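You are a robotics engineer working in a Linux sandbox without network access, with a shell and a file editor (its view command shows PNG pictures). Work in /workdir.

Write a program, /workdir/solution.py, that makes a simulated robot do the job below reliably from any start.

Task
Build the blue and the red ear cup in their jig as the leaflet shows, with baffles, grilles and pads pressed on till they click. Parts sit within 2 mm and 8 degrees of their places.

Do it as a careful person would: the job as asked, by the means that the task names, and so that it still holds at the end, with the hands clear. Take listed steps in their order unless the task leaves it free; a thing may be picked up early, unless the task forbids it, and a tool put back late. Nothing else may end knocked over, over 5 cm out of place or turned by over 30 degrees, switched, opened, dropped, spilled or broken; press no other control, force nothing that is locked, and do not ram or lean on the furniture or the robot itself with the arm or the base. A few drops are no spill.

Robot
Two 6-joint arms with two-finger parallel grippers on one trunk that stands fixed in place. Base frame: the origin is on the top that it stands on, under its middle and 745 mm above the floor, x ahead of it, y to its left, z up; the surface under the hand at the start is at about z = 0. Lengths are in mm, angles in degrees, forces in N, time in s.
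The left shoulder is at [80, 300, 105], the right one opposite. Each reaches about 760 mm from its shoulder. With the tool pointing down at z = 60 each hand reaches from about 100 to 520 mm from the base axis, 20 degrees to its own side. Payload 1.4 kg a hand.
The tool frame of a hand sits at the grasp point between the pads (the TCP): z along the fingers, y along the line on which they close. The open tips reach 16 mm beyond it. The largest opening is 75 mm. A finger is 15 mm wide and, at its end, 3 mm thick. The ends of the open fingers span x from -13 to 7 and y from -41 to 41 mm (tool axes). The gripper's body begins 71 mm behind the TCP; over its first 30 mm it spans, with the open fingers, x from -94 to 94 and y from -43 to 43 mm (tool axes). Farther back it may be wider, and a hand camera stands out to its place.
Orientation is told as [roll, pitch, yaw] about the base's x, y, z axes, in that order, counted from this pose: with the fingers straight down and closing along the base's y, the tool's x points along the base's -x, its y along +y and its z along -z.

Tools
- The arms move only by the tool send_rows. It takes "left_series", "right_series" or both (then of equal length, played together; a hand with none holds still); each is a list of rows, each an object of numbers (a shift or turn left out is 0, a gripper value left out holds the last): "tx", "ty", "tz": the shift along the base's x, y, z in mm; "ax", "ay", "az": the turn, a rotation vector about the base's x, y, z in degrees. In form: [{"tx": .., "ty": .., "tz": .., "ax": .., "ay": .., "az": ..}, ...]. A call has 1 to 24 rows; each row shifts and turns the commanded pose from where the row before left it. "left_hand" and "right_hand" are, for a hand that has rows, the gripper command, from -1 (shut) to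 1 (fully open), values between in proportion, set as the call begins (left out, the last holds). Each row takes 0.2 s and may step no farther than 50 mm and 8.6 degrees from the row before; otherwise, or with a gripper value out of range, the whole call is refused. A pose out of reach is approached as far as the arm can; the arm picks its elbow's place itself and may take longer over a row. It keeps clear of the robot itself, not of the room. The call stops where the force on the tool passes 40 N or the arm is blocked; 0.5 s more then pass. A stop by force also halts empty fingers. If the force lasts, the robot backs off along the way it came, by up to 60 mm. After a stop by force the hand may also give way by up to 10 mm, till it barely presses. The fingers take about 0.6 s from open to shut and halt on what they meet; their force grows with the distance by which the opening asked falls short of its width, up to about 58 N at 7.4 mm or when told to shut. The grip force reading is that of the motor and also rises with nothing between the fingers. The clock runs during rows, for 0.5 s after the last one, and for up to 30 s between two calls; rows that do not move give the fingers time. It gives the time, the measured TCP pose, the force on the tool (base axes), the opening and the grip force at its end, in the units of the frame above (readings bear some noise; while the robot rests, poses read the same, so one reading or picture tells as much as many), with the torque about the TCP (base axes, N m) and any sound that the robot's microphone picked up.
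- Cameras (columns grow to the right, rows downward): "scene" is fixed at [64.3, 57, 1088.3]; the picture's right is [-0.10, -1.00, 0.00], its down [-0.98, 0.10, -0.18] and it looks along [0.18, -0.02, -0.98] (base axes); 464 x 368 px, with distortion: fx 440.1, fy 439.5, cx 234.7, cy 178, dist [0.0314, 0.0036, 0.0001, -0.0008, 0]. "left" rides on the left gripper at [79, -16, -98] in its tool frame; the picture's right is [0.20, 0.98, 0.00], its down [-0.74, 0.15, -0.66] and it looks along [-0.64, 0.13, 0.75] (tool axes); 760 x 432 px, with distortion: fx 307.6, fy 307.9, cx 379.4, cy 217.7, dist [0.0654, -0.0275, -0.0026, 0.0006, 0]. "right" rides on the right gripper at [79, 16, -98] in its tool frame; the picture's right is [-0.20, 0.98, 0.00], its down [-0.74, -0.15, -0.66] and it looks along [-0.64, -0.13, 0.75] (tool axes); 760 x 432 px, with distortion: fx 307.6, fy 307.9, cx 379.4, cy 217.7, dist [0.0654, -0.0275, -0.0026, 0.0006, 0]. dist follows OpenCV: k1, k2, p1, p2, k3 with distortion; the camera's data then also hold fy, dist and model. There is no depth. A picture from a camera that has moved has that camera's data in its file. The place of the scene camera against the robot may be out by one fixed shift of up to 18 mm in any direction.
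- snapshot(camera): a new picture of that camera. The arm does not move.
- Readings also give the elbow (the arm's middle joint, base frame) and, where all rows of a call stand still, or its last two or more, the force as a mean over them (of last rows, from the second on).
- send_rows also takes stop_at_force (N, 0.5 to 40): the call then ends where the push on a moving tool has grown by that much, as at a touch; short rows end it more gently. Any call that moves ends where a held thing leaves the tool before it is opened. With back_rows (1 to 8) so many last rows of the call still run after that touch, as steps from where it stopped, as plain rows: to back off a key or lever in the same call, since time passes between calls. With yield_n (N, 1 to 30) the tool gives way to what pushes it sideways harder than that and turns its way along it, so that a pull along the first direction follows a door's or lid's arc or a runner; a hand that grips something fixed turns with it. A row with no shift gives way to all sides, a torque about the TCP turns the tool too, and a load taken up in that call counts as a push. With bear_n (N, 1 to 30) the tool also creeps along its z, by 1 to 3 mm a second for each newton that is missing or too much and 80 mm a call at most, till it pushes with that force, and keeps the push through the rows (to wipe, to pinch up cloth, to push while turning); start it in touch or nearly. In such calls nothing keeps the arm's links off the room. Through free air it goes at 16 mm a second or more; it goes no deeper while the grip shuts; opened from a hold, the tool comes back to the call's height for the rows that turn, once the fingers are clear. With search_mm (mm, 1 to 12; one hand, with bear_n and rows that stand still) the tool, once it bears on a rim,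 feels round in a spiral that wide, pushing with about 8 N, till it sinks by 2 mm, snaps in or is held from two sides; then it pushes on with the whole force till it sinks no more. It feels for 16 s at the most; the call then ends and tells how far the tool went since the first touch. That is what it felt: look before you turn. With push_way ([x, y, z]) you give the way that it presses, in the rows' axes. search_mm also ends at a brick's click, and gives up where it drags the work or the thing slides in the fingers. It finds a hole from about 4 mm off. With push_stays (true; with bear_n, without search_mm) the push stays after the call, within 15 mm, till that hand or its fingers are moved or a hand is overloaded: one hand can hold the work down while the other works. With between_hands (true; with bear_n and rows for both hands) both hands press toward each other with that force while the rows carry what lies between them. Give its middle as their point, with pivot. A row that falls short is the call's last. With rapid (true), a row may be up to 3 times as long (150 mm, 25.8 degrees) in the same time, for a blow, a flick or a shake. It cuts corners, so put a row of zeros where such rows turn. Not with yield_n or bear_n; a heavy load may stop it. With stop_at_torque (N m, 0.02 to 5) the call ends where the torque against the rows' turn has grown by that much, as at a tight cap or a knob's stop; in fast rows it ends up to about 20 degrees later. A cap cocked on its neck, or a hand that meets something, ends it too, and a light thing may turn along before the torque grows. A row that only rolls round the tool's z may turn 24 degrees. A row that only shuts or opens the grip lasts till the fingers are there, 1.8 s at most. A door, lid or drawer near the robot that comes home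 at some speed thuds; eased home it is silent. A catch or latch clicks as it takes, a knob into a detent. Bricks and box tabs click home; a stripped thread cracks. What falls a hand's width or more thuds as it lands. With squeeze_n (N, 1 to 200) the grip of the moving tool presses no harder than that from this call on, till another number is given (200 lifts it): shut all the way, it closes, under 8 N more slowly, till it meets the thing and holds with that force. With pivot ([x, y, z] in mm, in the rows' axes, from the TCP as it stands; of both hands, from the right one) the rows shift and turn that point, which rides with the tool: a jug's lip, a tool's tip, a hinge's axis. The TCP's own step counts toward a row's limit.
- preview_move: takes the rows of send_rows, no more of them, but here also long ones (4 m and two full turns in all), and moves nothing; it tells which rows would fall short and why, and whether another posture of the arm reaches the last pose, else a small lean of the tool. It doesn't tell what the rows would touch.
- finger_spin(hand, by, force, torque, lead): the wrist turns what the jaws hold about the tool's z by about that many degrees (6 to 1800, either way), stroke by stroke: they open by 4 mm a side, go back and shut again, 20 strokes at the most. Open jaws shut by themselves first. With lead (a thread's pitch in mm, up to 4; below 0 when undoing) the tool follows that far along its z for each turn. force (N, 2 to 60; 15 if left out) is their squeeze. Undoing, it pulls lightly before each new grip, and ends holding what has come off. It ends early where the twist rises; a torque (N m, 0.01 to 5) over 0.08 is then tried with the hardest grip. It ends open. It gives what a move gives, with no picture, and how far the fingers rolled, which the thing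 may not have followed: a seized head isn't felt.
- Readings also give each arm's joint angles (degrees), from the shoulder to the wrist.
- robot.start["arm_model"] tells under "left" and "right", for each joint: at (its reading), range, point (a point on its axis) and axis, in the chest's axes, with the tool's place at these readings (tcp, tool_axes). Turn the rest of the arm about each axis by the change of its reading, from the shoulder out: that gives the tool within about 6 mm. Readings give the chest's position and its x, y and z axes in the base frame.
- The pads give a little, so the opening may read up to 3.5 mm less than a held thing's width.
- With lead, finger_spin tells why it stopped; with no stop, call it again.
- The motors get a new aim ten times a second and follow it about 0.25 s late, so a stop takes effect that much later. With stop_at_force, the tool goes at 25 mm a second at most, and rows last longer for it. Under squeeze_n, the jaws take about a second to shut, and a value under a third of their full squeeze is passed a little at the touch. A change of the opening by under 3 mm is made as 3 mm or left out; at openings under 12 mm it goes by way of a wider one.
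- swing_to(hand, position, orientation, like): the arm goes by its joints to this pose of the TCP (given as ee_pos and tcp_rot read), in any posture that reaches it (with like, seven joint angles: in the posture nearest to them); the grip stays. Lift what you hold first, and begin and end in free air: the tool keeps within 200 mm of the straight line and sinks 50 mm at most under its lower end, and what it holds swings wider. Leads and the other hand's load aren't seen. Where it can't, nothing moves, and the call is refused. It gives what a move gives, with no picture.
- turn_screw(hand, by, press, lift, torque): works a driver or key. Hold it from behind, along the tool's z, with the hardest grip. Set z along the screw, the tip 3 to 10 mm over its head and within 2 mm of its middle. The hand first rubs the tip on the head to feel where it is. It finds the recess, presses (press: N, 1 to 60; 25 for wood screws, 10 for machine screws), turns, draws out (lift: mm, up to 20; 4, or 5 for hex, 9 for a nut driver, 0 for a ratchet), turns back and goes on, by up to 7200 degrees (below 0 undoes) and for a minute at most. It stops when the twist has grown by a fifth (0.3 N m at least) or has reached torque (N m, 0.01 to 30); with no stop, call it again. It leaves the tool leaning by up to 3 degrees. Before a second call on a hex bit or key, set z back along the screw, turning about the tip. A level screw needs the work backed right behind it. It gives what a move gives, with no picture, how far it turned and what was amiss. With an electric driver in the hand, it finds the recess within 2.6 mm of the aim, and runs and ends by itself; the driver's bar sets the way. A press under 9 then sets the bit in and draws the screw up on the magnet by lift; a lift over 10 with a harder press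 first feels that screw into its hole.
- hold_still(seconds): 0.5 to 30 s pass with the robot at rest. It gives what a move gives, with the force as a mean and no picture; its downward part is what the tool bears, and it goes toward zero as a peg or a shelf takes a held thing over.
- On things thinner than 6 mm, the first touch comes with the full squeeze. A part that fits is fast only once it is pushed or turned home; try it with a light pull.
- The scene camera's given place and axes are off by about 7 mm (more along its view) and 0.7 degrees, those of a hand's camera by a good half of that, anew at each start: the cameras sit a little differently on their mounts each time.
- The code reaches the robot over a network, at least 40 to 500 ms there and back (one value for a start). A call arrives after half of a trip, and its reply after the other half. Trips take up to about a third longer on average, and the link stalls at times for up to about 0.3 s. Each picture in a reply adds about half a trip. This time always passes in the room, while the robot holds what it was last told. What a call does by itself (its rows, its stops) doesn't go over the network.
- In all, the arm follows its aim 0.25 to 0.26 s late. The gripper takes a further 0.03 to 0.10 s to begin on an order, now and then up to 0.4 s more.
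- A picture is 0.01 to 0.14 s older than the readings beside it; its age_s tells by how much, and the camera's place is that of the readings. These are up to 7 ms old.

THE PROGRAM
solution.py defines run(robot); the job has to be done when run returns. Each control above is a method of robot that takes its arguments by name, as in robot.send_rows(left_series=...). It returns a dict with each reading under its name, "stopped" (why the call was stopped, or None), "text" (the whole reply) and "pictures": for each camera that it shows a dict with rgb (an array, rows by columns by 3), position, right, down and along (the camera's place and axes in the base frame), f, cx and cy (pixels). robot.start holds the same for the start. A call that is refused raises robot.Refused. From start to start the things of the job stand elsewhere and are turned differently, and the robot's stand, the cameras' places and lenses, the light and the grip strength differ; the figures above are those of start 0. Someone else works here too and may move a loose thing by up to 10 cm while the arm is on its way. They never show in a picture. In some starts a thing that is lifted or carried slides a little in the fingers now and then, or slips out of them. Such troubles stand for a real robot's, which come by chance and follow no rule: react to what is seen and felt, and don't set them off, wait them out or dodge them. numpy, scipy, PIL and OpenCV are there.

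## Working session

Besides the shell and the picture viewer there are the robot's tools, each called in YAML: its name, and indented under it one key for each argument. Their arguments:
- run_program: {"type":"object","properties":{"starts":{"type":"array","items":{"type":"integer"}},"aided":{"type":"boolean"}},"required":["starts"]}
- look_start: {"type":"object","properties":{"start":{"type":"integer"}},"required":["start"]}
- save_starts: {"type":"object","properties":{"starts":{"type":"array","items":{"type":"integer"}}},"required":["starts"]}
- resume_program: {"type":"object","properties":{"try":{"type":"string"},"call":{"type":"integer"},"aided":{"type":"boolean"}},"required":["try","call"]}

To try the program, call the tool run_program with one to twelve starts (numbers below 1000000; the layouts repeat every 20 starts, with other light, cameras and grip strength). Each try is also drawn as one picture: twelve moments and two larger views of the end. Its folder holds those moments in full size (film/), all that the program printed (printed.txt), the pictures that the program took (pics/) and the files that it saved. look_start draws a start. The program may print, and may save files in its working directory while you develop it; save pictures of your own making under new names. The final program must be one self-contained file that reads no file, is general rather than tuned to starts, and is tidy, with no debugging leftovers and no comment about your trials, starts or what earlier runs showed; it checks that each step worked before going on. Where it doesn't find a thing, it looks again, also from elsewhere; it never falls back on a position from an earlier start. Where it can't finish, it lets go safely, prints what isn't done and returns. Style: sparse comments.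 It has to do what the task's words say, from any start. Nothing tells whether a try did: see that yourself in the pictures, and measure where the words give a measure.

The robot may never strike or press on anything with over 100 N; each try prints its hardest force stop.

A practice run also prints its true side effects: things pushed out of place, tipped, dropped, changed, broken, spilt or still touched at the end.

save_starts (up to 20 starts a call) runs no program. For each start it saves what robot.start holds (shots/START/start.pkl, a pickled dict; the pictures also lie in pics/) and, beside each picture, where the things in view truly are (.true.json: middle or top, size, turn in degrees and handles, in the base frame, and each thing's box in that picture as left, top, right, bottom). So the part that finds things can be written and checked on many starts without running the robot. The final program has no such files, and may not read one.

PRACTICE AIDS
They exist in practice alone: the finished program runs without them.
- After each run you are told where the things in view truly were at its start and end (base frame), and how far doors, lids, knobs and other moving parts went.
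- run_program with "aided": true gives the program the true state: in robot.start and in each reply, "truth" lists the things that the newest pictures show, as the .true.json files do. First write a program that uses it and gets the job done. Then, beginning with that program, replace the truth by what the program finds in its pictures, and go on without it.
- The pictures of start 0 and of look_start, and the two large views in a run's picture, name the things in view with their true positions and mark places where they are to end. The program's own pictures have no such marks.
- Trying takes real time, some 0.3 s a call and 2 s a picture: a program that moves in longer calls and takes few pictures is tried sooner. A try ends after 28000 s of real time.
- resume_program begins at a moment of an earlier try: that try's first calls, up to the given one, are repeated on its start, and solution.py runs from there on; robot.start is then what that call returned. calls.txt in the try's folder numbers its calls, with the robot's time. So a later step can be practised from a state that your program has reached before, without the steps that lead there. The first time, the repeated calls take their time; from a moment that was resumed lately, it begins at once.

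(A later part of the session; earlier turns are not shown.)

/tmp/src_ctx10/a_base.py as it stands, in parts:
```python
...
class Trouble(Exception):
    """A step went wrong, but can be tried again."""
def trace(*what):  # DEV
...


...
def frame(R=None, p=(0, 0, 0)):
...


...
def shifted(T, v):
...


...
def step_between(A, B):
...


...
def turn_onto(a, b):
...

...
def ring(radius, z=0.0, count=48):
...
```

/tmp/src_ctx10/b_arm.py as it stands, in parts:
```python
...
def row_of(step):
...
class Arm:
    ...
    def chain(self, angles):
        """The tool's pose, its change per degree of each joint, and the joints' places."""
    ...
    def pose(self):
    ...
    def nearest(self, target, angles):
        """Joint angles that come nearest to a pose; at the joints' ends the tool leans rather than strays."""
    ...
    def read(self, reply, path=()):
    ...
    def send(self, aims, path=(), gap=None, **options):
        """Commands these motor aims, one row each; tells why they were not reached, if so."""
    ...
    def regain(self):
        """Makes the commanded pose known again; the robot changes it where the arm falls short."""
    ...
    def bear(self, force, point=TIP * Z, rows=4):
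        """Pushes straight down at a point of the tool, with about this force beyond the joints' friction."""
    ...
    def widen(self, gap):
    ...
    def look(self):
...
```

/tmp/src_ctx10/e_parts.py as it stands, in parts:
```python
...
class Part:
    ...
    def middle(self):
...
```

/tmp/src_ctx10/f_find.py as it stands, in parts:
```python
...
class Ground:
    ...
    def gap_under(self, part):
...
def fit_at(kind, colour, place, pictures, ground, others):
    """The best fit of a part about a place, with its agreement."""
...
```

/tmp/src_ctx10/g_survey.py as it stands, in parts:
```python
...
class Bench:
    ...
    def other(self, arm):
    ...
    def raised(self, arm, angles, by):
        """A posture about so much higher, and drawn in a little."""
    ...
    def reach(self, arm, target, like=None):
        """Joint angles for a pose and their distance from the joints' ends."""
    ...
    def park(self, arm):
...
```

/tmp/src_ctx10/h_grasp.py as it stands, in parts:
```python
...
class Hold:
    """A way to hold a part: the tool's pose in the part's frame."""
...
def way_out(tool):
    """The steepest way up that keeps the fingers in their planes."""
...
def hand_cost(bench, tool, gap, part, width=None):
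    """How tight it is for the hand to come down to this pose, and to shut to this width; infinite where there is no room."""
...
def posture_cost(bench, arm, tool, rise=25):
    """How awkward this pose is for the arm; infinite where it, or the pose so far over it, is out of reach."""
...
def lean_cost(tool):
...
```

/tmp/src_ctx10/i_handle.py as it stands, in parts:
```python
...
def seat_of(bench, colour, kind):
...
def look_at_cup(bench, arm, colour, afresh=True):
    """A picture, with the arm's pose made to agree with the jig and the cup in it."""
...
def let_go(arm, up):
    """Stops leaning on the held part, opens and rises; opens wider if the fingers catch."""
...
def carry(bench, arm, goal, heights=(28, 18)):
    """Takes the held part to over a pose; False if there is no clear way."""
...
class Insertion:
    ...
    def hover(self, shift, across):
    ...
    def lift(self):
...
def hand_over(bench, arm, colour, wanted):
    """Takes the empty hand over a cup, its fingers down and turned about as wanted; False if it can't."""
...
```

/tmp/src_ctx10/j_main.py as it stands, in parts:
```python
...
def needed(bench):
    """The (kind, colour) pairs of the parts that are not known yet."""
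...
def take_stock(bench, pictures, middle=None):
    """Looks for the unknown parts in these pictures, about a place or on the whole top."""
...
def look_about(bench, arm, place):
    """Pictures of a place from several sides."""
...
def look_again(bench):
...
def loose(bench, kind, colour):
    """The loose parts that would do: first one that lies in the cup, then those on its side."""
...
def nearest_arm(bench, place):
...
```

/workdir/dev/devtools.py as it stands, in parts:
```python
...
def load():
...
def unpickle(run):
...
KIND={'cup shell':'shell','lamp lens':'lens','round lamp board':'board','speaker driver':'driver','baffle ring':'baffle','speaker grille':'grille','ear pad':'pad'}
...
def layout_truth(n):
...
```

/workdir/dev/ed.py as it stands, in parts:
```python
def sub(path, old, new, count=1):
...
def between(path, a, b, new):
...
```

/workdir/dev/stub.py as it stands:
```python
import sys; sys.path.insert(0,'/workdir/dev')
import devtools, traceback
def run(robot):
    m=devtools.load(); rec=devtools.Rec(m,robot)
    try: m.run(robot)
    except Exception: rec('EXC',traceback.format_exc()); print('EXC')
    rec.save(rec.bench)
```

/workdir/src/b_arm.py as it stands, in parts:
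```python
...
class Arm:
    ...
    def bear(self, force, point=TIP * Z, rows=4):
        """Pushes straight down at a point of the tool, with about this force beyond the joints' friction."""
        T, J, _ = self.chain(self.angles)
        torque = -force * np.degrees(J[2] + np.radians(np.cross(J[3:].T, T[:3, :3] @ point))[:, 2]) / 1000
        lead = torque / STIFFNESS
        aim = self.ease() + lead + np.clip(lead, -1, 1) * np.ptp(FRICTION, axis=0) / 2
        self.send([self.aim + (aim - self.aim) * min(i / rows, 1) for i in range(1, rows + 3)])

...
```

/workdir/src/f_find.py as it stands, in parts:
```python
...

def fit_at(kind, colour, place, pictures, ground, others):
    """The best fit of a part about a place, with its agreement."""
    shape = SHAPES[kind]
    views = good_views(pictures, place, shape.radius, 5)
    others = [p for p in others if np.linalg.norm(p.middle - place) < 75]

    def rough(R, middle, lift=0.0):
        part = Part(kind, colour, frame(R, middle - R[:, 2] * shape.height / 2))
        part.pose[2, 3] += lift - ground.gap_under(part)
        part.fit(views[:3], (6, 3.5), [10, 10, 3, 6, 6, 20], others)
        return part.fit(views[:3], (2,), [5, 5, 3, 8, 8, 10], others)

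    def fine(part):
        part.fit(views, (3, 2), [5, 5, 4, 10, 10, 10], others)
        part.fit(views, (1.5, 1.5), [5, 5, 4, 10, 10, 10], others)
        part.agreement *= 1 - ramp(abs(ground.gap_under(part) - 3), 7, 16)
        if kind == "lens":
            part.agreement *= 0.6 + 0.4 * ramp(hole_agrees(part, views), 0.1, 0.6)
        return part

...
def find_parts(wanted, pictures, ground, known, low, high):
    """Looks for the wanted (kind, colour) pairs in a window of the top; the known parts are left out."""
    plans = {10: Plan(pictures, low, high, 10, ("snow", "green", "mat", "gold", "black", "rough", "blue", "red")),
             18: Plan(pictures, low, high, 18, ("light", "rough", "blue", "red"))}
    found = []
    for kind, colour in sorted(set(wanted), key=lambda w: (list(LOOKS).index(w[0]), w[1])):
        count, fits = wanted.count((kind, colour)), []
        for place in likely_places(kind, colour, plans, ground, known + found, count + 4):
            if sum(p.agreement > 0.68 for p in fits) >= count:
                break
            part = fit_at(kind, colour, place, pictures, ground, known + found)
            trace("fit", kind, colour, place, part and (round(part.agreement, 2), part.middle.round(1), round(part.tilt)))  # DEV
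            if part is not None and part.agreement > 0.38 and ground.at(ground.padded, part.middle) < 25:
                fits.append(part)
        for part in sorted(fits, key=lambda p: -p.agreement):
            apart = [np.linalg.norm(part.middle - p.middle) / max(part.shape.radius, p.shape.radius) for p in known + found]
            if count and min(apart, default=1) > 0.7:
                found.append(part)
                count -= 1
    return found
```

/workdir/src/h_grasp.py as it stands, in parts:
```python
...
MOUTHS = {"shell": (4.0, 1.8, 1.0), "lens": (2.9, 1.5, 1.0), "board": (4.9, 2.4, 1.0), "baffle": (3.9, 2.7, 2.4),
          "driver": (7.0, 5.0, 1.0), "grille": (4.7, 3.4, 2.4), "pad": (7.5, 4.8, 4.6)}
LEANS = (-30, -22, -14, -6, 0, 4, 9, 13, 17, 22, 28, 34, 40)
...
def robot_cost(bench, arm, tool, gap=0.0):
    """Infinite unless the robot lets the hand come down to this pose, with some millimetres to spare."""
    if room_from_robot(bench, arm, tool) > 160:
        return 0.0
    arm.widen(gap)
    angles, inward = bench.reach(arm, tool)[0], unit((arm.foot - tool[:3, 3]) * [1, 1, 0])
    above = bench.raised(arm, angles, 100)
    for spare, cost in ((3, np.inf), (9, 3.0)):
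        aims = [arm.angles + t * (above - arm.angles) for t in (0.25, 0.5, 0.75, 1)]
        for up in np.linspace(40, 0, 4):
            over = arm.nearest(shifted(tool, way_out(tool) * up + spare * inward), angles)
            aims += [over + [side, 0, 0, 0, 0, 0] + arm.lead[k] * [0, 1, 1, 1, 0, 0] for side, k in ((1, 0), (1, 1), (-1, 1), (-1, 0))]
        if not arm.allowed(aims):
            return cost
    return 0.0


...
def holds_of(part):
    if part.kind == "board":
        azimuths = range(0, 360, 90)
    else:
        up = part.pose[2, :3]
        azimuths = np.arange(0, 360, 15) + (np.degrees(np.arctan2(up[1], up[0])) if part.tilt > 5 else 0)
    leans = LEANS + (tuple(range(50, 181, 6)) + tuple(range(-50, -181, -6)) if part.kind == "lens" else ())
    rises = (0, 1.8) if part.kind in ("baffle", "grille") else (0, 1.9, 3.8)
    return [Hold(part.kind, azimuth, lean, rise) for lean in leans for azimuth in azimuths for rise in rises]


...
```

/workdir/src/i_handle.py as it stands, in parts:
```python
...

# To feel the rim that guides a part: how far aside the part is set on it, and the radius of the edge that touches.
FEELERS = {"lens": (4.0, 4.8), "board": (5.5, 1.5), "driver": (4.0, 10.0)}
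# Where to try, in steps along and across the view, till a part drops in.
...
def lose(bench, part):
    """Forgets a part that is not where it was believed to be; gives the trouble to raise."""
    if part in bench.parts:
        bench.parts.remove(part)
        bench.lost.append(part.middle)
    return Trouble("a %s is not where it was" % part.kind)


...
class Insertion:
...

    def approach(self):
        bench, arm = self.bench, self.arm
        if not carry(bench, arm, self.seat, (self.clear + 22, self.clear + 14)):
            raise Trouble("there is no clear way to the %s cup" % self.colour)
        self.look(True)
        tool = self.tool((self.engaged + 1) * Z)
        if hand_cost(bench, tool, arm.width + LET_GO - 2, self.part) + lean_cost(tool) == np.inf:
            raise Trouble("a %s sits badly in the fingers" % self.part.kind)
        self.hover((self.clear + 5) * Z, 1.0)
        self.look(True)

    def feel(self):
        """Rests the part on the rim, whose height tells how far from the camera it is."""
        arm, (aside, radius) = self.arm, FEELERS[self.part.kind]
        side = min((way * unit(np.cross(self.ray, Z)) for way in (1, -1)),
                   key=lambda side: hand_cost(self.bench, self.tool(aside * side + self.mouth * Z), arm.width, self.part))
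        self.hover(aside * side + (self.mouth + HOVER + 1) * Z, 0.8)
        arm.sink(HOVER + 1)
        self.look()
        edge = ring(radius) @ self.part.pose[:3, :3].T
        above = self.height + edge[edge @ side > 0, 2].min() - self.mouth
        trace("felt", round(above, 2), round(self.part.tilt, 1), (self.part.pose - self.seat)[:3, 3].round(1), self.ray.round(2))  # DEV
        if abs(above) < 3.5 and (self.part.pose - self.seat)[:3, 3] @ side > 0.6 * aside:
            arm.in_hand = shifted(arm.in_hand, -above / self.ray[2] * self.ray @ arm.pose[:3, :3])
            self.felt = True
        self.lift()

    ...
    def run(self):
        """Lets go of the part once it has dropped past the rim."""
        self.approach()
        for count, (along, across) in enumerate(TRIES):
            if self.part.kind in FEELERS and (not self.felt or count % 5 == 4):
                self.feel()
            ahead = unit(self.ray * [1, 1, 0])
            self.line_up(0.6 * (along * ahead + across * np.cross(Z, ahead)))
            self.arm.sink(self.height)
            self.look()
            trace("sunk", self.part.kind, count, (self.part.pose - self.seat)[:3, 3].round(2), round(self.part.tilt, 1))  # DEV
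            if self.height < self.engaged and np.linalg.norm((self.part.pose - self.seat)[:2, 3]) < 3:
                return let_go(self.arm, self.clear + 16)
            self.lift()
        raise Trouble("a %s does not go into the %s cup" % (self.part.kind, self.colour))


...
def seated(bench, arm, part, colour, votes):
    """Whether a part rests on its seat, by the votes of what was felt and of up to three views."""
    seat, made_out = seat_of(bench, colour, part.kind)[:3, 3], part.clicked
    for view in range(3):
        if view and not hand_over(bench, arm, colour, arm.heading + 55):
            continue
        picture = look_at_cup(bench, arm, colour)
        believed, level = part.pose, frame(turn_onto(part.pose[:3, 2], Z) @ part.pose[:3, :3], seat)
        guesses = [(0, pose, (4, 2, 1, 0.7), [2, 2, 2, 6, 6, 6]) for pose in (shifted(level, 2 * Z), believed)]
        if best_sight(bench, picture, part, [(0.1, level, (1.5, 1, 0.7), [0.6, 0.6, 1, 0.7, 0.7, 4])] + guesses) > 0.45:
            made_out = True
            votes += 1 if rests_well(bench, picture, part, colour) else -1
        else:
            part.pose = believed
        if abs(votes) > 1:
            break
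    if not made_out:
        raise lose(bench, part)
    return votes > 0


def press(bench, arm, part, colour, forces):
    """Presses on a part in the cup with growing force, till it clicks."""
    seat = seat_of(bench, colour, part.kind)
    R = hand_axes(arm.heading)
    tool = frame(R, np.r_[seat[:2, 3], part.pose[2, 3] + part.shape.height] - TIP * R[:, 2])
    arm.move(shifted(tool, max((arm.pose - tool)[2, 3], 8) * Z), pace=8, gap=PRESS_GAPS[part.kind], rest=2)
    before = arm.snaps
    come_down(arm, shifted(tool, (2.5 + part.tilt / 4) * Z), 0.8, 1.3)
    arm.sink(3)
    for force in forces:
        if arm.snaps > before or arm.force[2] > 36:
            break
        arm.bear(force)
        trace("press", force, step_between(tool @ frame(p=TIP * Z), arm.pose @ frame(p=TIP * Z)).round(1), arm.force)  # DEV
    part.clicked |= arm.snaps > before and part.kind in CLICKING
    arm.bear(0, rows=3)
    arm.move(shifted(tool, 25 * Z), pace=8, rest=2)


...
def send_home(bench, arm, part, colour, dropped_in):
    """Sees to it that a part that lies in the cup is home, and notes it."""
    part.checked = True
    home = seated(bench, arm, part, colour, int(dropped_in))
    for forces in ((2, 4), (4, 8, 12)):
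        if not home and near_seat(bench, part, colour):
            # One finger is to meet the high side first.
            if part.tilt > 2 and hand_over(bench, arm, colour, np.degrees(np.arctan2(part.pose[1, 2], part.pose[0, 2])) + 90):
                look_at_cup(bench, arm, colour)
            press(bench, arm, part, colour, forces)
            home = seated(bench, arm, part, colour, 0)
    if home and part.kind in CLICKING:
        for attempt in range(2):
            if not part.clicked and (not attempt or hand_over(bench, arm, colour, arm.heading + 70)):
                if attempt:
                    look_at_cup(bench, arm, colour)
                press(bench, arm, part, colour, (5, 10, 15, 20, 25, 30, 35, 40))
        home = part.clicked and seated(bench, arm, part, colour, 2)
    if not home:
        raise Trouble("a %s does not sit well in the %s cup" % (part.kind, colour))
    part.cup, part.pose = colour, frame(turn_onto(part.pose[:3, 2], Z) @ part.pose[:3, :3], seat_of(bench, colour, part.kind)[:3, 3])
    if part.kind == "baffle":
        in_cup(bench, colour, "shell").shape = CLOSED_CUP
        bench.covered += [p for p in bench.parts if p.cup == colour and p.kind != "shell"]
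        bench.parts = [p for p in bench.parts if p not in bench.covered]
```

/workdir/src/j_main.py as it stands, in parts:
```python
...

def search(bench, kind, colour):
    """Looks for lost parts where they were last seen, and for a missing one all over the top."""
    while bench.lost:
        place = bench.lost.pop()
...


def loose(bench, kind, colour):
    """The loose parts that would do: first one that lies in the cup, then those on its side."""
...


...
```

```bash
cd /workdir; cat dev/ed.py; cat > /tmp/e1.py <<'EOF'
from ed import *
sub('i','''# To feel the rim that guides a part: how far aside the part is set on it, and the radius of the edge that touches.
FEELERS = {"lens": (4.0, 4.8), "board": (5.5, 1.5), "driver": (4.0, 10.0)}''',
'''# To feel the rim that guides a part: how far aside the part is set on it, and where on that side its edge touches.
FEELERS = {"lens": (4.0, 4.8), "board": (5.5, 1.5), "baffle": (3.5, 23.8), "driver": (4.0, 10.0), "grille": (3.5, -21.5), "pad": (4.0, -22.5)}''')
sub('i','''        edge = ring(radius) @ self.part.pose[:3, :3].T
        above = self.height + edge[edge @ side > 0, 2].min() - self.mouth''',
'''        edge = ring(1) @ self.part.pose[:3, :3].T
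        above = self.height + np.min(radius * edge[edge @ side > 0.3, 2]) - self.mouth''')
sub('h','"grille": (4.7, 3.4, 2.4)','"grille": (5.0, 3.4, 2.4)')
sub('h','''    rises = (0, 1.8) if part.kind in ("baffle", "grille") else (0, 1.9, 3.8)
    return [Hold(part.kind, azimuth, lean, rise) for lean in leans for azimuth in azimuths for rise in rises]''',
'''    return [Hold(part.kind, azimuth, lean, rise) for lean in leans for azimuth in azimuths for rise in (0, 1.9, 3.8)]''')
sub('b','''        self.send([self.aim + (aim - self.aim) * min(i / rows, 1) for i in range(1, rows + 3)])''',
'''        return self.send([self.aim + (aim - self.aim) * min(i / rows, 1) for i in range(1, rows + 3)])''')
sub('i','''        if arm.snaps > before or arm.force[2] > 36:
            break
        arm.bear(force)
''','''        if arm.snaps > before or arm.force[2] > 36 or arm.bear(force):
            break
''')
sub('i','''        self.look(True)
        tool = self.tool((self.engaged + 1) * Z)
        if hand_cost(bench, tool, arm.width + LET_GO - 2, self.part) + lean_cost(tool) == np.inf:
            raise Trouble("a %s sits badly in the fingers" % self.part.kind)
        self.hover((self.clear + 5) * Z, 1.0)
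''','''        self.look(True)
        self.check_hold()
        self.hover((self.clear + 5) * Z, 1.0)
''')
sub('i','''    def approach(self):
        bench, arm = self.bench, self.arm
        if not carry(bench, arm, self.seat,''','''    def check_hold(self):
        tool = self.tool((self.engaged + 1) * Z)
        if hand_cost(self.bench, tool, self.arm.width + LET_GO - 2, self.part) + lean_cost(tool) == np.inf:
            raise Trouble("a %s sits badly in the fingers" % self.part.kind)

    def approach(self):
        if not carry(self.bench, self.arm, self.seat,''')
sub('i','''                return let_go(self.arm, self.clear + 16)
            self.lift()
''','''                return let_go(self.arm, self.clear + 16)
            self.lift()
            self.check_hold()
''')
sub('i','''        bench.lost.append(part.middle)''','''        bench.lost.append(part)''')
sub('i','''    if not home:
        raise Trouble("a %s does not sit well''','''    if not home:
        part.pose = shifted(part.pose, max(seat[2] + 1 - part.pose[2, 3], 0) * Z)
        raise Trouble("a %s does not sit well''')
sub('i','''    part.checked = True
    home = seated''','''    seat, part.checked = seat_of(bench, colour, part.kind)[:3, 3], True
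    home = seated''')
sub('i','''frame(turn_onto(part.pose[:3, 2], Z) @ part.pose[:3, :3], seat_of(bench, colour, part.kind)[:3, 3])''','''frame(turn_onto(part.pose[:3, 2], Z) @ part.pose[:3, :3], seat)''')
# fit_at with any support
sub('f','def fit_at(kind, colour, place, pictures, ground, others):','def fit_at(kind, colour, place, pictures, gap_under, others):')
sub('f','lift - ground.gap_under(part)','lift - gap_under(part)')
sub('f','abs(ground.gap_under(part) - 3)','abs(gap_under(part) - 3)')
sub('f','part = fit_at(kind, colour, place, pictures, ground, known + found)','part = fit_at(kind, colour, place, pictures, ground.gap_under, known + found)')
between('j','def search(','def loose(','''def look_in_cup(bench, arm, lost, colour):
    seat = seat_of(bench, colour, lost.kind)[:3, 3]
    views = [look_at_cup(bench, arm, colour) for _ in range(3) if hand_over(bench, arm, colour, arm.heading + 55)]
    fits = [fit_at(lost.kind, lost.colour, place, views, lambda part: part.lowest - seat[2], bench.parts)
            for place in [seat, *(seat + ring(11, 0, 5))]]
    part = max(filter(None, fits), key=lambda p: p.agreement, default=None)
    trace("in cup", part and (part.kind, part.agreement, part.middle.round(1), part.tilt))  # DEV
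    if part and part.agreement > 0.55:
        part.sought, part.clicked = True, lost.clicked
        bench.parts.append(part)


def search(bench, kind, colour):
    """Looks for lost parts: where they were last seen, in a cup there, and all over the top."""
    while bench.lost:
        part = bench.lost.pop()
        arm = nearest_arm(bench, part.middle)
        bench.park(bench.other(arm))
        take_stock(bench, look_about(bench, arm, part.middle), part.middle)
        for cup in NEST_Y:
            if (part.kind, part.colour) in needed(bench) and np.linalg.norm((part.pose - seat_of(bench, cup, kind))[:2, 3]) < 50:
                look_in_cup(bench, arm, part, cup)
        if (part.kind, part.colour) in needed(bench):
            look_again(bench)
    if not loose(bench, kind, colour):
        look_again(bench)
    if not loose(bench, kind, colour):
        raise Trouble("no %s was found for the %s cup" % (kind, colour))


''')
EOF
PYTHONPATH=dev python /tmp/e1.py; grep -n "fit_at" dev/*.py | head; grep -n "" runs/036_start63/calls.txt | sed -n '1,3p'; python dev/lg.py 036_start63 -a -f "plan baffle red" -n 12 -w 150
```

```text
def sub(path, old, new, count=1):
    path='/workdir/src/'+[f for f in __import__('os').listdir('/workdir/src') if f.startswith(path)][0]
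    s=open(path).read(); assert old in s, (path, old); open(path,'w').write(s.replace(old,new,count))
def between(path, a, b, new):
    path='/workdir/src/'+[f for f in __import__('os').listdir('/workdir/src') if f.startswith(path)][0]
    s=open(path).read(); i=s.index(a); j=s.index(b,i) if b else len(s); open(path,'w').write(s[:i]+new+s[j:])
dev/t10.py:17:            p=m.fit_at('lens',None,t.middle,P,g,known); print('  true',round(p.agreement,2),p.middle,p.tilt)
dev/t11.py:10:    p=m.fit_at(kind,t.colour,t.middle,P,g,[o for o in T if o is not t and np.linalg.norm(o.middle-t.middle)>20]); print(a,t.t['centre'],t.t['tilt'],round(p.agreement,2),p.middle,round(p.tilt))
dev/t12.py:8:    p=m.fit_at(kind,None,np.r_[xy,8],P,g,[]); V=m.good_views(P,p.middle,9,5)
dev/t14.py:10:    p=m.fit_at('lens',None,np.array(pl),[P[i] for i in idx],b.ground,[]); print('->',p.agreement,p.middle,p.tilt)
dev/t14.py:15:            p=m.fit_at('lens',None,t.middle+[1.5,1,0],d['P'],g,[]); print('->',f,round(p.agreement,2),p.middle,round(p.tilt),t.t['centre'],t.t['tilt'])
1:1 2.3 s send_rows
2:2 4.1 s send_rows
3:3 4.5 s preview_move
plan baffle red [400. -330. 18.] 1.7 ('right', (0), 4)
 716s l n15 tip [231.4 421.9 125.] F [4.4 1.4 2.4] gap 35.6 
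go left [232. 420. 140.] 8.77 13
 717s r n4 tip [228. -419.8 123.7] F [-1.4 2.1 -1.3] gap 70.4 {'right_hand': 0.86} 
 720s r n9 tip [399.4 -328.3 54.4] F [-6.9 0.8 -1.4] gap 70.4 {'right_hand': 0.86} 
go right [400. -329. 71.] 28.19 7
 sight baffle pic 117 agr 0.88 at [401.1 -331.1 17.3] tilt 1.3 moved [1. -1. -0.3] TRUE [400.0, -331.0, 18.0] t0 y-95.0
 722s r n5 tip [400.8 -331. 27.7] F [-0.3 1. 2.7] gap 70.4 
 sight baffle pic 118 agr 0.87 at [401.9 -331. 17.4] tilt 2.0 moved [0.8 0.2 0.1] TRUE [400.0, -331.0, 18.0] t0 y-95.0
 sight baffle pic 118 agr 0.64 at [400.3 -330.3 19.8] tilt 0.6 moved [1.4 0.4 -0.6] TRUE [400.0, -331.0, 18.0] t0 y-95.0
 sight baffle pic 118 agr 0.78 at [403.4 -331.2 15.2] tilt 3.7 moved [0.2 0.5 0.9] TRUE [400.0, -331.0, 18.0] t0 y-95.0
 724s r n3 tip [403.3 -330.8 20.] F [2.3 -0.3 1.6] gap 70.4 
```

```bash
cd /workdir; python dev/lg.py 036_start77 -f "plan driver blue" -n 40 -w 200; python - <<'EOF'
import re
L=open('/workdir/runs/036_start63/calls.txt').read().split('\n')
print(len(L)); print(L[:3])
for l in L:
    m=re.search(r'(\d+\.\d+)',l)
    if m and 700<float(m.group(1))<725: print(l[:120])
EOF
```

```text
plan driver blue [73. 165. 7.] inf None
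plan aside driver [73. 165. 7.] None
TROUBLE a driver is not where it was
fit driver None [73.21 165.28 10.] ((0.6), array([73.2, 165.8, 5.]), 1)
fit driver None [85.21 187.28 10.] ((0.12), array([88.4, 186.4, 10.8]), 31)
fit driver None [61.21 143.28 10.] ((0.07), array([59.8, 142.1, 7.7]), 19)
fit driver None [57.21 185.28 10.] ((0.11), array([57.8, 182.4, 10.2]), 41)
fit driver None [95.21 153.28 10.] ((0.09), array([94.3, 154.3, 10.5]), 35)
found driver None [73.2 165.8 5.] 1 0.6
plan driver blue [73. 166. 5.] 10.7 ('left', (285), -14)
 sight driver pic 126 agr 0.87 at [73.3 165.9 4.9] tilt 0.5 moved [0.1 0.1 -0.1] TRUE [73.0, 166.0, 6.0] t0 y141.0
 sight driver pic 127 agr 0.91 at [73.6 165.4 4.7] tilt 0.8 moved [0.3 -0.5 -0.1] TRUE [73.0, 166.0, 6.0] t0 y141.0
 sight driver pic 127 agr 0.86 at [73.2 165.8 6.4] tilt 2.3 moved [0.4 -0.8 -1.4] TRUE [73.0, 166.0, 6.0] t0 y141.0
 sight driver pic 127 agr 0.86 at [74.1 164.8 3.1] tilt 0.7 moved [0.3 -0.4 1.3] TRUE [73.0, 166.0, 6.0] t0 y141.0
miss [0.1 0.2 0.2 0.5 0.2 -0.1]
gripped driver 40 38.2
 sight driver pic 128 agr 0.93 at [73.8 162.8 27.1] tilt 0.5 moved [-0. 0.1 -0.2] TRUE [73.0, 163.0, 29.0] t1 y140.0
 sight driver pic 128 agr 0.92 at [73.8 162.8 27.1] tilt 0.5 moved [-0. 0.2 -0.1] TRUE [73.0, 163.0, 29.0] t1 y140.0
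held [0.1 -0. 0.2 -0. 0.1 0.] [1.06 0.92]
anchor 115 0.59 [-0.05 0.25 -0.13 -0.05 -0.09 -0.16]
 sight shell pic 129 agr 0.79 at [246.9 116. 22.8] tilt 0.0 moved [-0.3 -0. 0.] TRUE [246.0, 117.0, 20.0] t0 y10.0
 sight driver pic 129 agr 0.88 at [251.7 117.5 65.5] tilt 0.5 moved [0.1 0. -0.2] TRUE [251.0, 119.0, 66.0] t1 y172.0
 sight driver pic 129 agr 0.88 at [251.9 117.4 65.1] tilt 1.5 moved [0.5 -0. -0.6] TRUE [251.0, 119.0, 66.0] t1 y172.0
held [-0.1 0.1 0.2 -0.1 -0. -0.] [1.01 0.88]
anchor 118 0.64 [0.93 0.59 0.08 -0.04 -0.1 0.22]
 sight shell pic 130 agr 0.76 at [247. 116.1 22.6] tilt 0.0 moved [-0.2 0.1 -0.1] TRUE [246.0, 117.0, 20.0] t0 y10.0
 sight driver pic 130 agr 0.89 at [246. 114.4 48.1] tilt 0.2 moved [0. 0. -0.1] TRUE [245.0, 116.0, 49.0] t1 y171.0
 sight driver pic 130 agr 0.91 at [246.1 114.4 47.8] tilt 0.9 moved [0.3 -0. -0.4] TRUE [245.0, 116.0, 49.0] t1 y171.0
held [-0. 0. 0.1 -0.1 -0. -0.] [1.02 0.91]
dipped 3.26 [-3. 1.5 1.8]
dipped 0.15 [-3.4 3. 3.8]
 sight shell pic 131 agr 0.94 at [247.1 116.2 22.7] tilt 0.0 moved [-0.1 0.2 -0.] TRUE [246.0, 117.0, 20.0] t0 y10.0
 sight driver pic 131 agr 0.78 at [245.2 112.7 42.6] tilt 0.9 moved [-0. 0. -0.1] TRUE [244.0, 114.0, 43.0] t0 y171.0
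 sight driver pic 131 agr 0.82 at [245.3 112.7 42.4] tilt 0.9 moved [0.2 0. -0.4] TRUE [244.0, 114.0, 43.0] t0 y171.0
held [-0. 0. 0.1 -0.1 -0. -0.] [0.91 0.82]
felt -0.33 0.9 [-2.1 -3.2 6.8] [0.31 -0.13 -0.94]
 sight shell pic 132 agr 0.33 at [247.1 116. 22.7] tilt 0.0 moved [-0. -0.1 -0.] TRUE [246.0, 117.0, 20.0] t0 y10.0
 sight driver pic 132 agr 0.86 at [247.8 115.3 45.5] tilt 0.1 moved [0. -0. -0.2] TRUE [248.0, 118.0, 46.0] t1 y172.0
 sight driver pic 132 agr 0.88 at [247.9 115.3 45.1] tilt 0.5 moved [0.2 -0.1 -0.6] TRUE [248.0, 118.0, 46.0] t1 y172.0
held [-0.1 -0. 0.2 -0. 0. -0.] [0.99 0.88]
1036
['1 2.3 s send_rows', '2 4.1 s send_rows', '3 4.5 s preview_move']
484 701.8 s send_rows
485 703.9 s send_rows
486 705.9 s send_rows
487 707.8 s send_rows
488 709.8 s send_rows
489 710.2 s snapshot
490 711.6 s preview_move
491 715.5 s send_rows
492 717.1 s send_rows
493 717.5 s preview_move
494 720.1 s send_rows
495 720.5 s snapshot
496 722.5 s send_rows
497 722.8 s snapshot
498 724.4 s send_rows
```

```bash
cd /workdir; sed -i 's/,P,g,/,P,g.gap_under,/; s/,b.ground,\[\])/,b.ground.gap_under,[])/; s/d\[.P.\],g,/d["P"],g.gap_under,/' dev/t10.py dev/t11.py dev/t12.py dev/t14.py; cat dev/t15.py; python - <<'EOF'
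import sys; sys.path.insert(0,'dev')
import devtools as D, numpy as np
for n in range(20):
    T=[t for t in D.layout_truth(n) if t['name'] in D.KIND]
    print(n,[(D.KIND[t['name']],[int(x) for x in t['centre'][:2]]) for t in T if t['centre'][0]<150])
EOF
```

```text
"""why no plan"""
import sys; sys.path.insert(0,'/workdir/dev')
import devtools as D, numpy as np, time, collections
np.set_printoptions(precision=1,suppress=True,linewidth=220)
m=D.load(); d=D.unpickle('030_start78'); b=d['bench']
m.Arm.allowed=lambda s,a:True
b.ground=m.Ground(b.jig,b.pictures)
b.parts=[p for p in b.parts if p.cup or p.kind!='board']
m.take_stock(b,d['pics'][-3:],np.array([441,-99,7.]))
p=b.parts[-1]; print(p.kind,p.middle,p.tilt,p.pose[:3,:3])
print([(q.kind,q.middle) for q in m.beside(b,p)])
for arm in b.arms:
  for az in (0,90,180,270):
    out=[]
    for lean in m.LEANS:
        h=m.Hold('board',az,lean); tool=p.pose@h.tool
        tips=m.apply(tool,m.finger_skin(h.width+9)); g=b.ground
        r='L' if m.lean_cost(tool)==np.inf else 'B' if not b.bulk_clears(m.apply(tool,m.hand_skin(h.width+9)),[p],True) else 'P' if m.posture_cost(b,arm,tool)==np.inf else 'T' if np.min(tips[:,2]-g.at(g.fixed,tips))<.7 else 'H' if m.hand_cost(b,tool,h.width+9,p,h.width)==np.inf else '.'
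        out.append(r)
    print(arm.side,az,round(np.degrees(np.arctan2(-tool[0,1],tool[1,1]))),''.join(out))
0 []
1 [('shell', [114, 128])]
2 []
3 [('shell', [127, 149]), ('lens', [96, -122])]
4 []
5 []
6 [('board', [133, 183])]
7 []
8 [('pad', [115, 61])]
9 [('board', [131, -111])]
10 []
11 []
12 []
13 []
14 [('driver', [132, 207])]
15 []
16 []
17 [('driver', [73, 166])]
18 []
19 [('driver', [144, 217])]
```

```bash
cd /workdir; python dev/lg.py 036_start77 -a -f "plan driver blue" -b 8 -n 30 -w 150 | cut -c1-150; awk '{print $4}' runs/036_start77/calls.txt | uniq -c | awk '$1>30{print NR,$0}'; awk '{ if ($4=="preview_move") {c++; if(c==1) s=$1" "$2} else { if (c>30) print s, c; c=0 } }' runs/036_start77/calls.txt
```

```text
 sight baffle pic 122 agr 0.84 at [246.8 11.6 31.8] tilt 0.2 moved [-0.3 -0.4 -1.1] TRUE [246.0, 12.0, 33.0] t0 y-35.0
 sight baffle pic 122 agr 0.77 at [246.8 11.7 31.9] tilt 0.3 moved [-0.3 -0.4 -3.] TRUE [246.0, 12.0, 33.0] t0 y-35.0
 sight baffle pic 122 agr 0.84 at [246.8 11.6 31.6] tilt 0.7 moved [-0.2 -0.4 -1.4] TRUE [246.0, 12.0, 33.0] t0 y-35.0
rests baffle [-0.28 -0.41 -1.12] 0.2 0.08 -2.07 0
 731s l n4 tip [231.1 423.9 128.4] F [1.5 1.6 1.5] gap 45.8 {'left_hand': 0.22} 
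 734s l n4 tip [230.8 423.8 128.3] F [-0.1 -0.4 0.2] gap 53.8 {'left_hand': 0.43} 
 774s r n4 tip [249.8 13.9 66.6] F [-3.4 -3.8 -1.2] gap 49.0 {'right_hand': 0.30} 
 778s r n4 tip [250. 13.9 66.8] F [-2.7 -2.5 -2.4] gap 54.0 {'right_hand': 0.43} 
plan driver blue [73. 165. 7.] inf None
plan aside driver [73. 165. 7.] None
TROUBLE a driver is not where it was
go right [232. -420. 140.] 12.42 None
 954s r n14 tip [268.7 -350.9 130.3] F [3.6 -0.9 2.5] gap 54.0 
 956s r n4 tip [235.1 -378.7 126.6] F [4. 0.3 2.6] gap 54.0 
go right [236. -376. 140.] 14.13 16
go left [80. 101. 150.] 5.40 None
go left [79. 111. 150.] 7.91 None
go left [79. 111. 150.] 10.73 None
 960s l n14 tip [145.9 123.1 137.3] F [2.5 -2.2 2.] gap 0.0 {'left_hand': -1.0} 
 962s l n5 tip [79.5 108.5 135.3] F [2.3 -3.1 3.2] gap 0.0 {'left_hand': -1.0} 
go left [79. 111. 150.] 13.57 17
 965s l n11 tip [78.7 102.8 113.4] F [-3.1 3.2 -3.6] gap 0.0 {'left_hand': -1.0} 
go left [80. 101. 130.] 9.13 9
go left [80. 101. 130.] 9.50 None
go left [79. 111. 130.] 11.82 None
go left [79. 111. 130.] 14.62 None
 970s l n14 tip [78.5 118.4 111.2] F [1.9 -2.4 4.] gap 0.0 {'left_hand': -1.0} 
 971s l n5 tip [77.4 108.1 114.8] F [1. -2. 3.1] gap 0.0 {'left_hand': -1.0} 
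go left [79. 111. 130.] 17.40 17
fit driver None [73.21 165.28 10.] ((0.6), array([73.2, 165.8, 5.]), 1)
339     169 preview_move
343     756 preview_move
357     666 preview_move
560 734.7 169
743 778.6 756
1518 982.8 666
```

```bash
cd /workdir; cat > solution.py <<'EOF'
import sys; sys.path.insert(0,'/workdir/dev')
import devtools as D, traceback, numpy as np, collections
def run(robot):
    m=D.load(); d=D.unpickle('036_start77'); b=d['bench']; b.robot=robot
    f=open('log.txt','w',buffering=1)
    for a in b.arms:
        a.robot=robot; a.read(robot.start); a.local=np.eye(4); a.held=None; a.regain()
    b.parts=[p for p in b.parts if p.kind=='shell']; b.failed=[]
    part=m.Part('driver',None,m.frame(p=(73,166,0))); b.parts.append(part)
    arm=b.arms[0]; arm.widen(49)
    def text(aims):
        poses=[arm.chain(a)[0] for a in [arm.aim]+aims[::-(len(aims)//23+1)][::-1]]
        rows=[m.row_of(m.step_between(a,c)) for a,c in zip(poses,poses[1:])]
        t=robot.preview_move(left_series=rows)['text']
        return ' | '.join(l for l in t.split('\n') if not l.startswith(('left_','right_','chest','time_s')))[:330]
    n=0
    for lean in (-22,-14,-6,4,17):
        for az in range(0,360,30):
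            h=m.Hold('driver',az,lean); tool=part.pose@h.tool
            pc=m.posture_cost(b,arm,tool); hc=m.hand_cost(b,tool,49,part,40)
            if pc+hc==np.inf: 
                f.write(f'{lean} {az} pc {pc:.1f} hc {hc:.1f}\n'); continue
            angles=b.reach(arm,tool)[0]; above=b.raised(arm,angles,100)
            aims=[arm.angles+t*(above-arm.angles) for t in (.25,.5,.75,1)]+[arm.nearest(m.shifted(tool,m.way_out(tool)*up),angles) for up in (60,40,20,0)]
            f.write(f'{lean} {az} pc {pc:.1f} hc {hc:.1f} q {angles.round()} {text(aims)}\n')
EOF
```

```text
(no output)
```

resume_program:
  try: "036_start77"
  call: 559

```text
start 77: the program ran to its end; ended at 743 s after 26 calls; force stops 0; side effects: none; picture: runs/037_start77/film.png
truly, at the start (base frame, mm): cup shell middle [236.0, -58.0, 19.0], turned -20.0 degrees; lamp lens middle [247.0, 301.0, 11.0], turned 43.0 degrees; round lamp board middle [298.0, 512.0, 7.0], turned -3.0 degrees; speaker driver middle [73.0, 166.0, 6.0], turned 141.0 degrees; cup shell middle [360.0, 20.0, 12.0], turned -167.0 degrees; lamp lens middle [424.0, -324.0, 5.0], turned -91.0 degrees; round lamp board middle [216.0, 80.0, 15.0], turned -135.0 degrees; speaker driver middle [366.0, 108.0, 6.0], turned -79.0 degrees; baffle ring middle [349.0, 411.0, 18.0], turned -89.0 degrees; ear pad middle [323.0, 326.0, 14.0], turned -143.0 degrees; baffle ring middle [348.0, -279.0, 18.0], turned -93.0 degrees; speaker grille middle [291.0, -190.0, 10.0], turned -94.0 degrees; ear pad middle [414.0, -192.0, 12.0], turned -176.0 degrees; leaflet middle [535.0, 118.0, 133.0], turned -98.0 degrees; small driver carton middle [607.0, -405.0, 50.0], turned -95.0 degrees; small pad carton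 middle [607.0, 545.0, 50.0], turned -92.0 degrees
truly, at the end (base frame, mm): cup shell middle [246.0, 117.0, 20.0], turned 10.0 degrees; round lamp board middle [245.0, 117.0, 21.0], turned -91.0 degrees; speaker driver middle [73.0, 166.0, 6.0], turned 141.0 degrees; cup shell middle [246.0, 12.0, 20.0], turned -179.0 degrees; round lamp board middle [246.0, 13.0, 21.0], turned -88.0 degrees; speaker driver middle [366.0, 108.0, 6.0], turned -79.0 degrees; baffle ring middle [246.0, 117.0, 33.0], turned -144.0 degrees; speaker grille middle [267.0, 415.0, 16.0], turned -90.0 degrees; ear pad middle [323.0, 326.0, 14.0], turned -143.0 degrees; baffle ring middle [246.0, 12.0, 33.0], turned -35.0 degrees; ear pad middle [414.0, -192.0, 12.0], turned -176.0 degrees; leaflet middle [535.0, 118.0, 133.0], turned -98.0 degrees; small pad carton middle [607.0, 545.0, 50.0], turned -92.0 degrees
```

```bash
cd /workdir; cp dev/stub.py solution.py; grep -v "pc inf" runs/037_start77/log.txt | cut -c1-330
```

```text
-22 0 pc 1.8 hc 1.9 q [ 46.  -7. 143.  61.  72.  47.] left hand would fall short: row 4, 5, 6, 7, 8 (row 4: the arm would meet the other arm; short by 49.0 mm and 8.0 degrees; no clear posture reaches the last pose from here)
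-22 30 pc 3.0 hc inf
-22 150 pc 4.2 hc inf
-22 180 pc 2.3 hc 1.9 q [124. -16. 148.  60. 106. -51.] left hand would fall short: row 2, 3, 4, 5, 6, 7, 8 (row 2: the arm would meet the other arm; short by 38.0 mm and 22.0 degrees; no clear posture reaches the last pose from here)
-22 300 pc 1.9 hc 0.0 q [ 72.   6. 130.  66.  83.  14.] left hand would fall short: row 3, 4, 5, 6, 7, 8 (row 3: the arm would meet the other arm; short by 49.0 mm and 14.0 degrees; another posture of the arm reaches the last pose)
-22 330 pc 1.5 hc 0.4 q [ 59.   1. 135.  64.  77.  30.] left hand would fall short: row 3, 4, 5, 6, 7, 8 (row 3: the arm would meet the other arm; short by 19.0 mm and 4.0 degrees; no clear posture reaches the last pose from here)
-14 0 pc 2.0 hc 2.1 q [ 51. -15. 145.  60.  77.  53.] left hand would fall short: row 4, 5, 6, 7, 8 (row 4: the arm would meet the other arm; short by 65.0 mm and 9.0 degrees; no clear posture reaches the last pose from here)
-14 30 pc 3.1 hc inf
-14 150 pc 4.3 hc inf
-14 180 pc 2.5 hc 2.1 q [117. -23. 149.  59. 101. -59.] left hand would fall short: row 2, 3, 4, 5, 6, 7, 8 (row 2: the arm would meet the other arm; short by 30.0 mm and 18.0 degrees; no clear posture reaches the last pose from here)
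-14 270 pc 2.7 hc 0.0 q [ 85.  -2. 134.  62.  89.  -2.] left hand would fall short: row 3, 4, 5, 6, 7, 8 (row 3: the arm would meet the other arm; short by 71.0 mm and 28.0 degrees; no clear posture reaches the last pose from here; it does with the tool turned by [10.0, 11.0, 2.0] degrees about the base axes)
-14 300 pc 2.4 hc 0.0 q [ 73.  -3. 135.  62.  85.  16.] left hand would fall short: row 3, 4, 5, 6, 7, 8 (row 3: the arm would meet the other arm; short by 51.0 mm and 15.0 degrees; another posture of the arm reaches the last pose)
-14 330 pc 2.1 hc 0.2 q [ 62.  -7. 139.  61.  80.  34.] left hand would fall short: row 3, 4, 5, 6, 7, 8 (row 3: the arm would meet the other arm; short by 24.0 mm and 5.0 degrees; no clear posture reaches the last pose from here)
-6 0 pc 2.3 hc 2.1 q [ 58. -22. 147.  59.  82.  61.] left hand would fall short: row 6, 7, 8 (row 6: the arm would meet the robot's body; short by 11.0 mm and 0.0 degrees; no clear posture reaches the last pose from here)
-6 30 pc 3.2 hc inf
-6 150 pc 4.4 hc inf
-6 180 pc 2.6 hc 2.1 q [108. -28. 150.  60.  94. -68.] left hand would fall short: row 2, 3, 4, 5, 6, 7, 8 (row 2: the arm would meet the other arm; short by 19.0 mm and 12.0 degrees; no clear posture reaches the last pose from here)
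-6 210 pc 2.6 hc 0.4 q [102. -20. 145.  58.  92. -44.] left hand would fall short: row 2, 3, 4, 5, 6, 7, 8 (row 2: the arm would meet the other arm; short by 14.0 mm and 7.0 degrees; no clear posture reaches the last pose from here)
-6 240 pc 3.5 hc 5.0 q [ 94. -14. 141.  58.  90. -23.] left hand would fall short: row 2, 3, 4, 5, 6, 7, 8 (row 2: the arm would meet the other arm; short by 3.0 mm and 1.0 degrees; no clear posture reaches the last pose from here)
-6 300 pc 3.4 hc inf
-6 330 pc 2.6 hc 0.4 q [ 66. -15. 143.  58.  84.  39.] left hand would fall short: row 3, 4, 5, 6, 7, 8 (row 3: the arm would meet the other arm; short by 31.0 mm and 6.0 degrees; no clear posture reaches the last pose from here)
4 0 pc 2.5 hc 2.1 q [ 68. -28. 148.  59.  91.  72.] left hand would fall short: row 6, 7, 8 (row 6: the arm would meet the robot's body; short by 11.0 mm and 0.0 degrees; no clear posture reaches the last pose from here)
4 30 pc 3.7 hc 0.6 q [ 67. -32. 150.  64.  91. 101.] left hand would fall short: row 6, 7, 8 (row 6: the arm would meet the robot's body; short by 11.0 mm and 0.0 degrees; no clear posture reaches the last pose from here)
4 150 pc 5.2 hc 0.6 q [  94.  -36.  151.   66.   84. -113.] left hand would fall short: row 5, 6, 7, 8 (row 5: the arm would meet the robot's body; short by 16.0 mm and 3.0 degrees; no clear posture reaches the last pose from here)
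4 180 pc 2.8 hc 2.1 q [ 95. -32. 150.  61.  84. -81.] left hand would fall short: row 2, 3, 4, 5, 6, 7, 8 (row 2: the arm would meet the other arm; short by 3.0 mm and 2.0 degrees; no clear posture reaches the last pose from here)
4 210 pc 2.7 hc 0.4 q [ 93. -28. 148.  57.  84. -53.] left hand would fall short: row 3, 4, 5, 6, 7, 8 (row 3: the arm would meet the other arm; short by 75.0 mm and 47.0 degrees; no clear posture reaches the last pose from here)
4 240 pc 4.0 hc inf
4 330 pc 3.0 hc 0.4 q [ 72. -25. 147.  56.  90.  46.] left hand would fall short: row 3, 6, 7, 8 (row 3: the arm would meet the other arm; short by 36.0 mm and 8.0 degrees; no clear posture reaches the last pose from here)
17 0 pc 2.8 hc 1.7 q [ 85. -32. 149.  62. 104.  89.] left hand would fall short: row 6, 7, 8 (row 6: the arm would meet the robot's body; short by 12.0 mm and 0.0 degrees; no clear posture reaches the last pose from here)
17 180 pc 2.9 hc 1.7 q [  78.  -30.  148.   65.   71. -100.] left hand would fall short: row 6, 7, 8 (row 6: the arm would meet the robot's body; short by 10.0 mm and 0.0 degrees; no clear posture reaches the last pose from here)
17 210 pc 2.7 hc 0.2 q [ 78. -34. 150.  59.  71. -68.] left hand would fall short: row 6, 7, 8 (row 6: the arm would meet the robot's body; short by 8.0 mm and 0.0 degrees; no clear posture reaches the last pose from here)
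17 240 pc 4.8 hc inf
17 330 pc 3.5 hc 0.2 q [ 85. -36. 151.  56. 102.  57.] left hand would fall short: row 6, 7, 8 (row 6: the arm would meet the robot's body; short by 12.0 mm and 0.0 degrees; no clear posture reaches the last pose from here)
```

```bash
cd /workdir; PYTHONPATH=dev python - <<'EOF'
from ed import *
sub('h','''        return 0.0
    arm.widen(gap)
''','''        return 0.0
    bench.park(bench.other(arm))
    arm.widen(gap)
''')
import devtools as D; D.load()
EOF
```

```text
Traceback (most recent call last):
  File "<stdin>", line 8, in <module>
  File "/workdir/dev/devtools.py", line 9, in load
    exec(compile(src,'/tmp/sol_%d.py'%os.getpid(),'exec'),m.__dict__); return m
    ~~~~^^^^^^^^^^^^^^^^^^^^^^^^^^^^^^^^^^^^^^^^^^^^^^^^^^^^^^^^^^^^^
  File "/tmp/sol_10649.py", line 5, in <module>
    import cv2
ModuleNotFoundError: No module named 'cv2'
```

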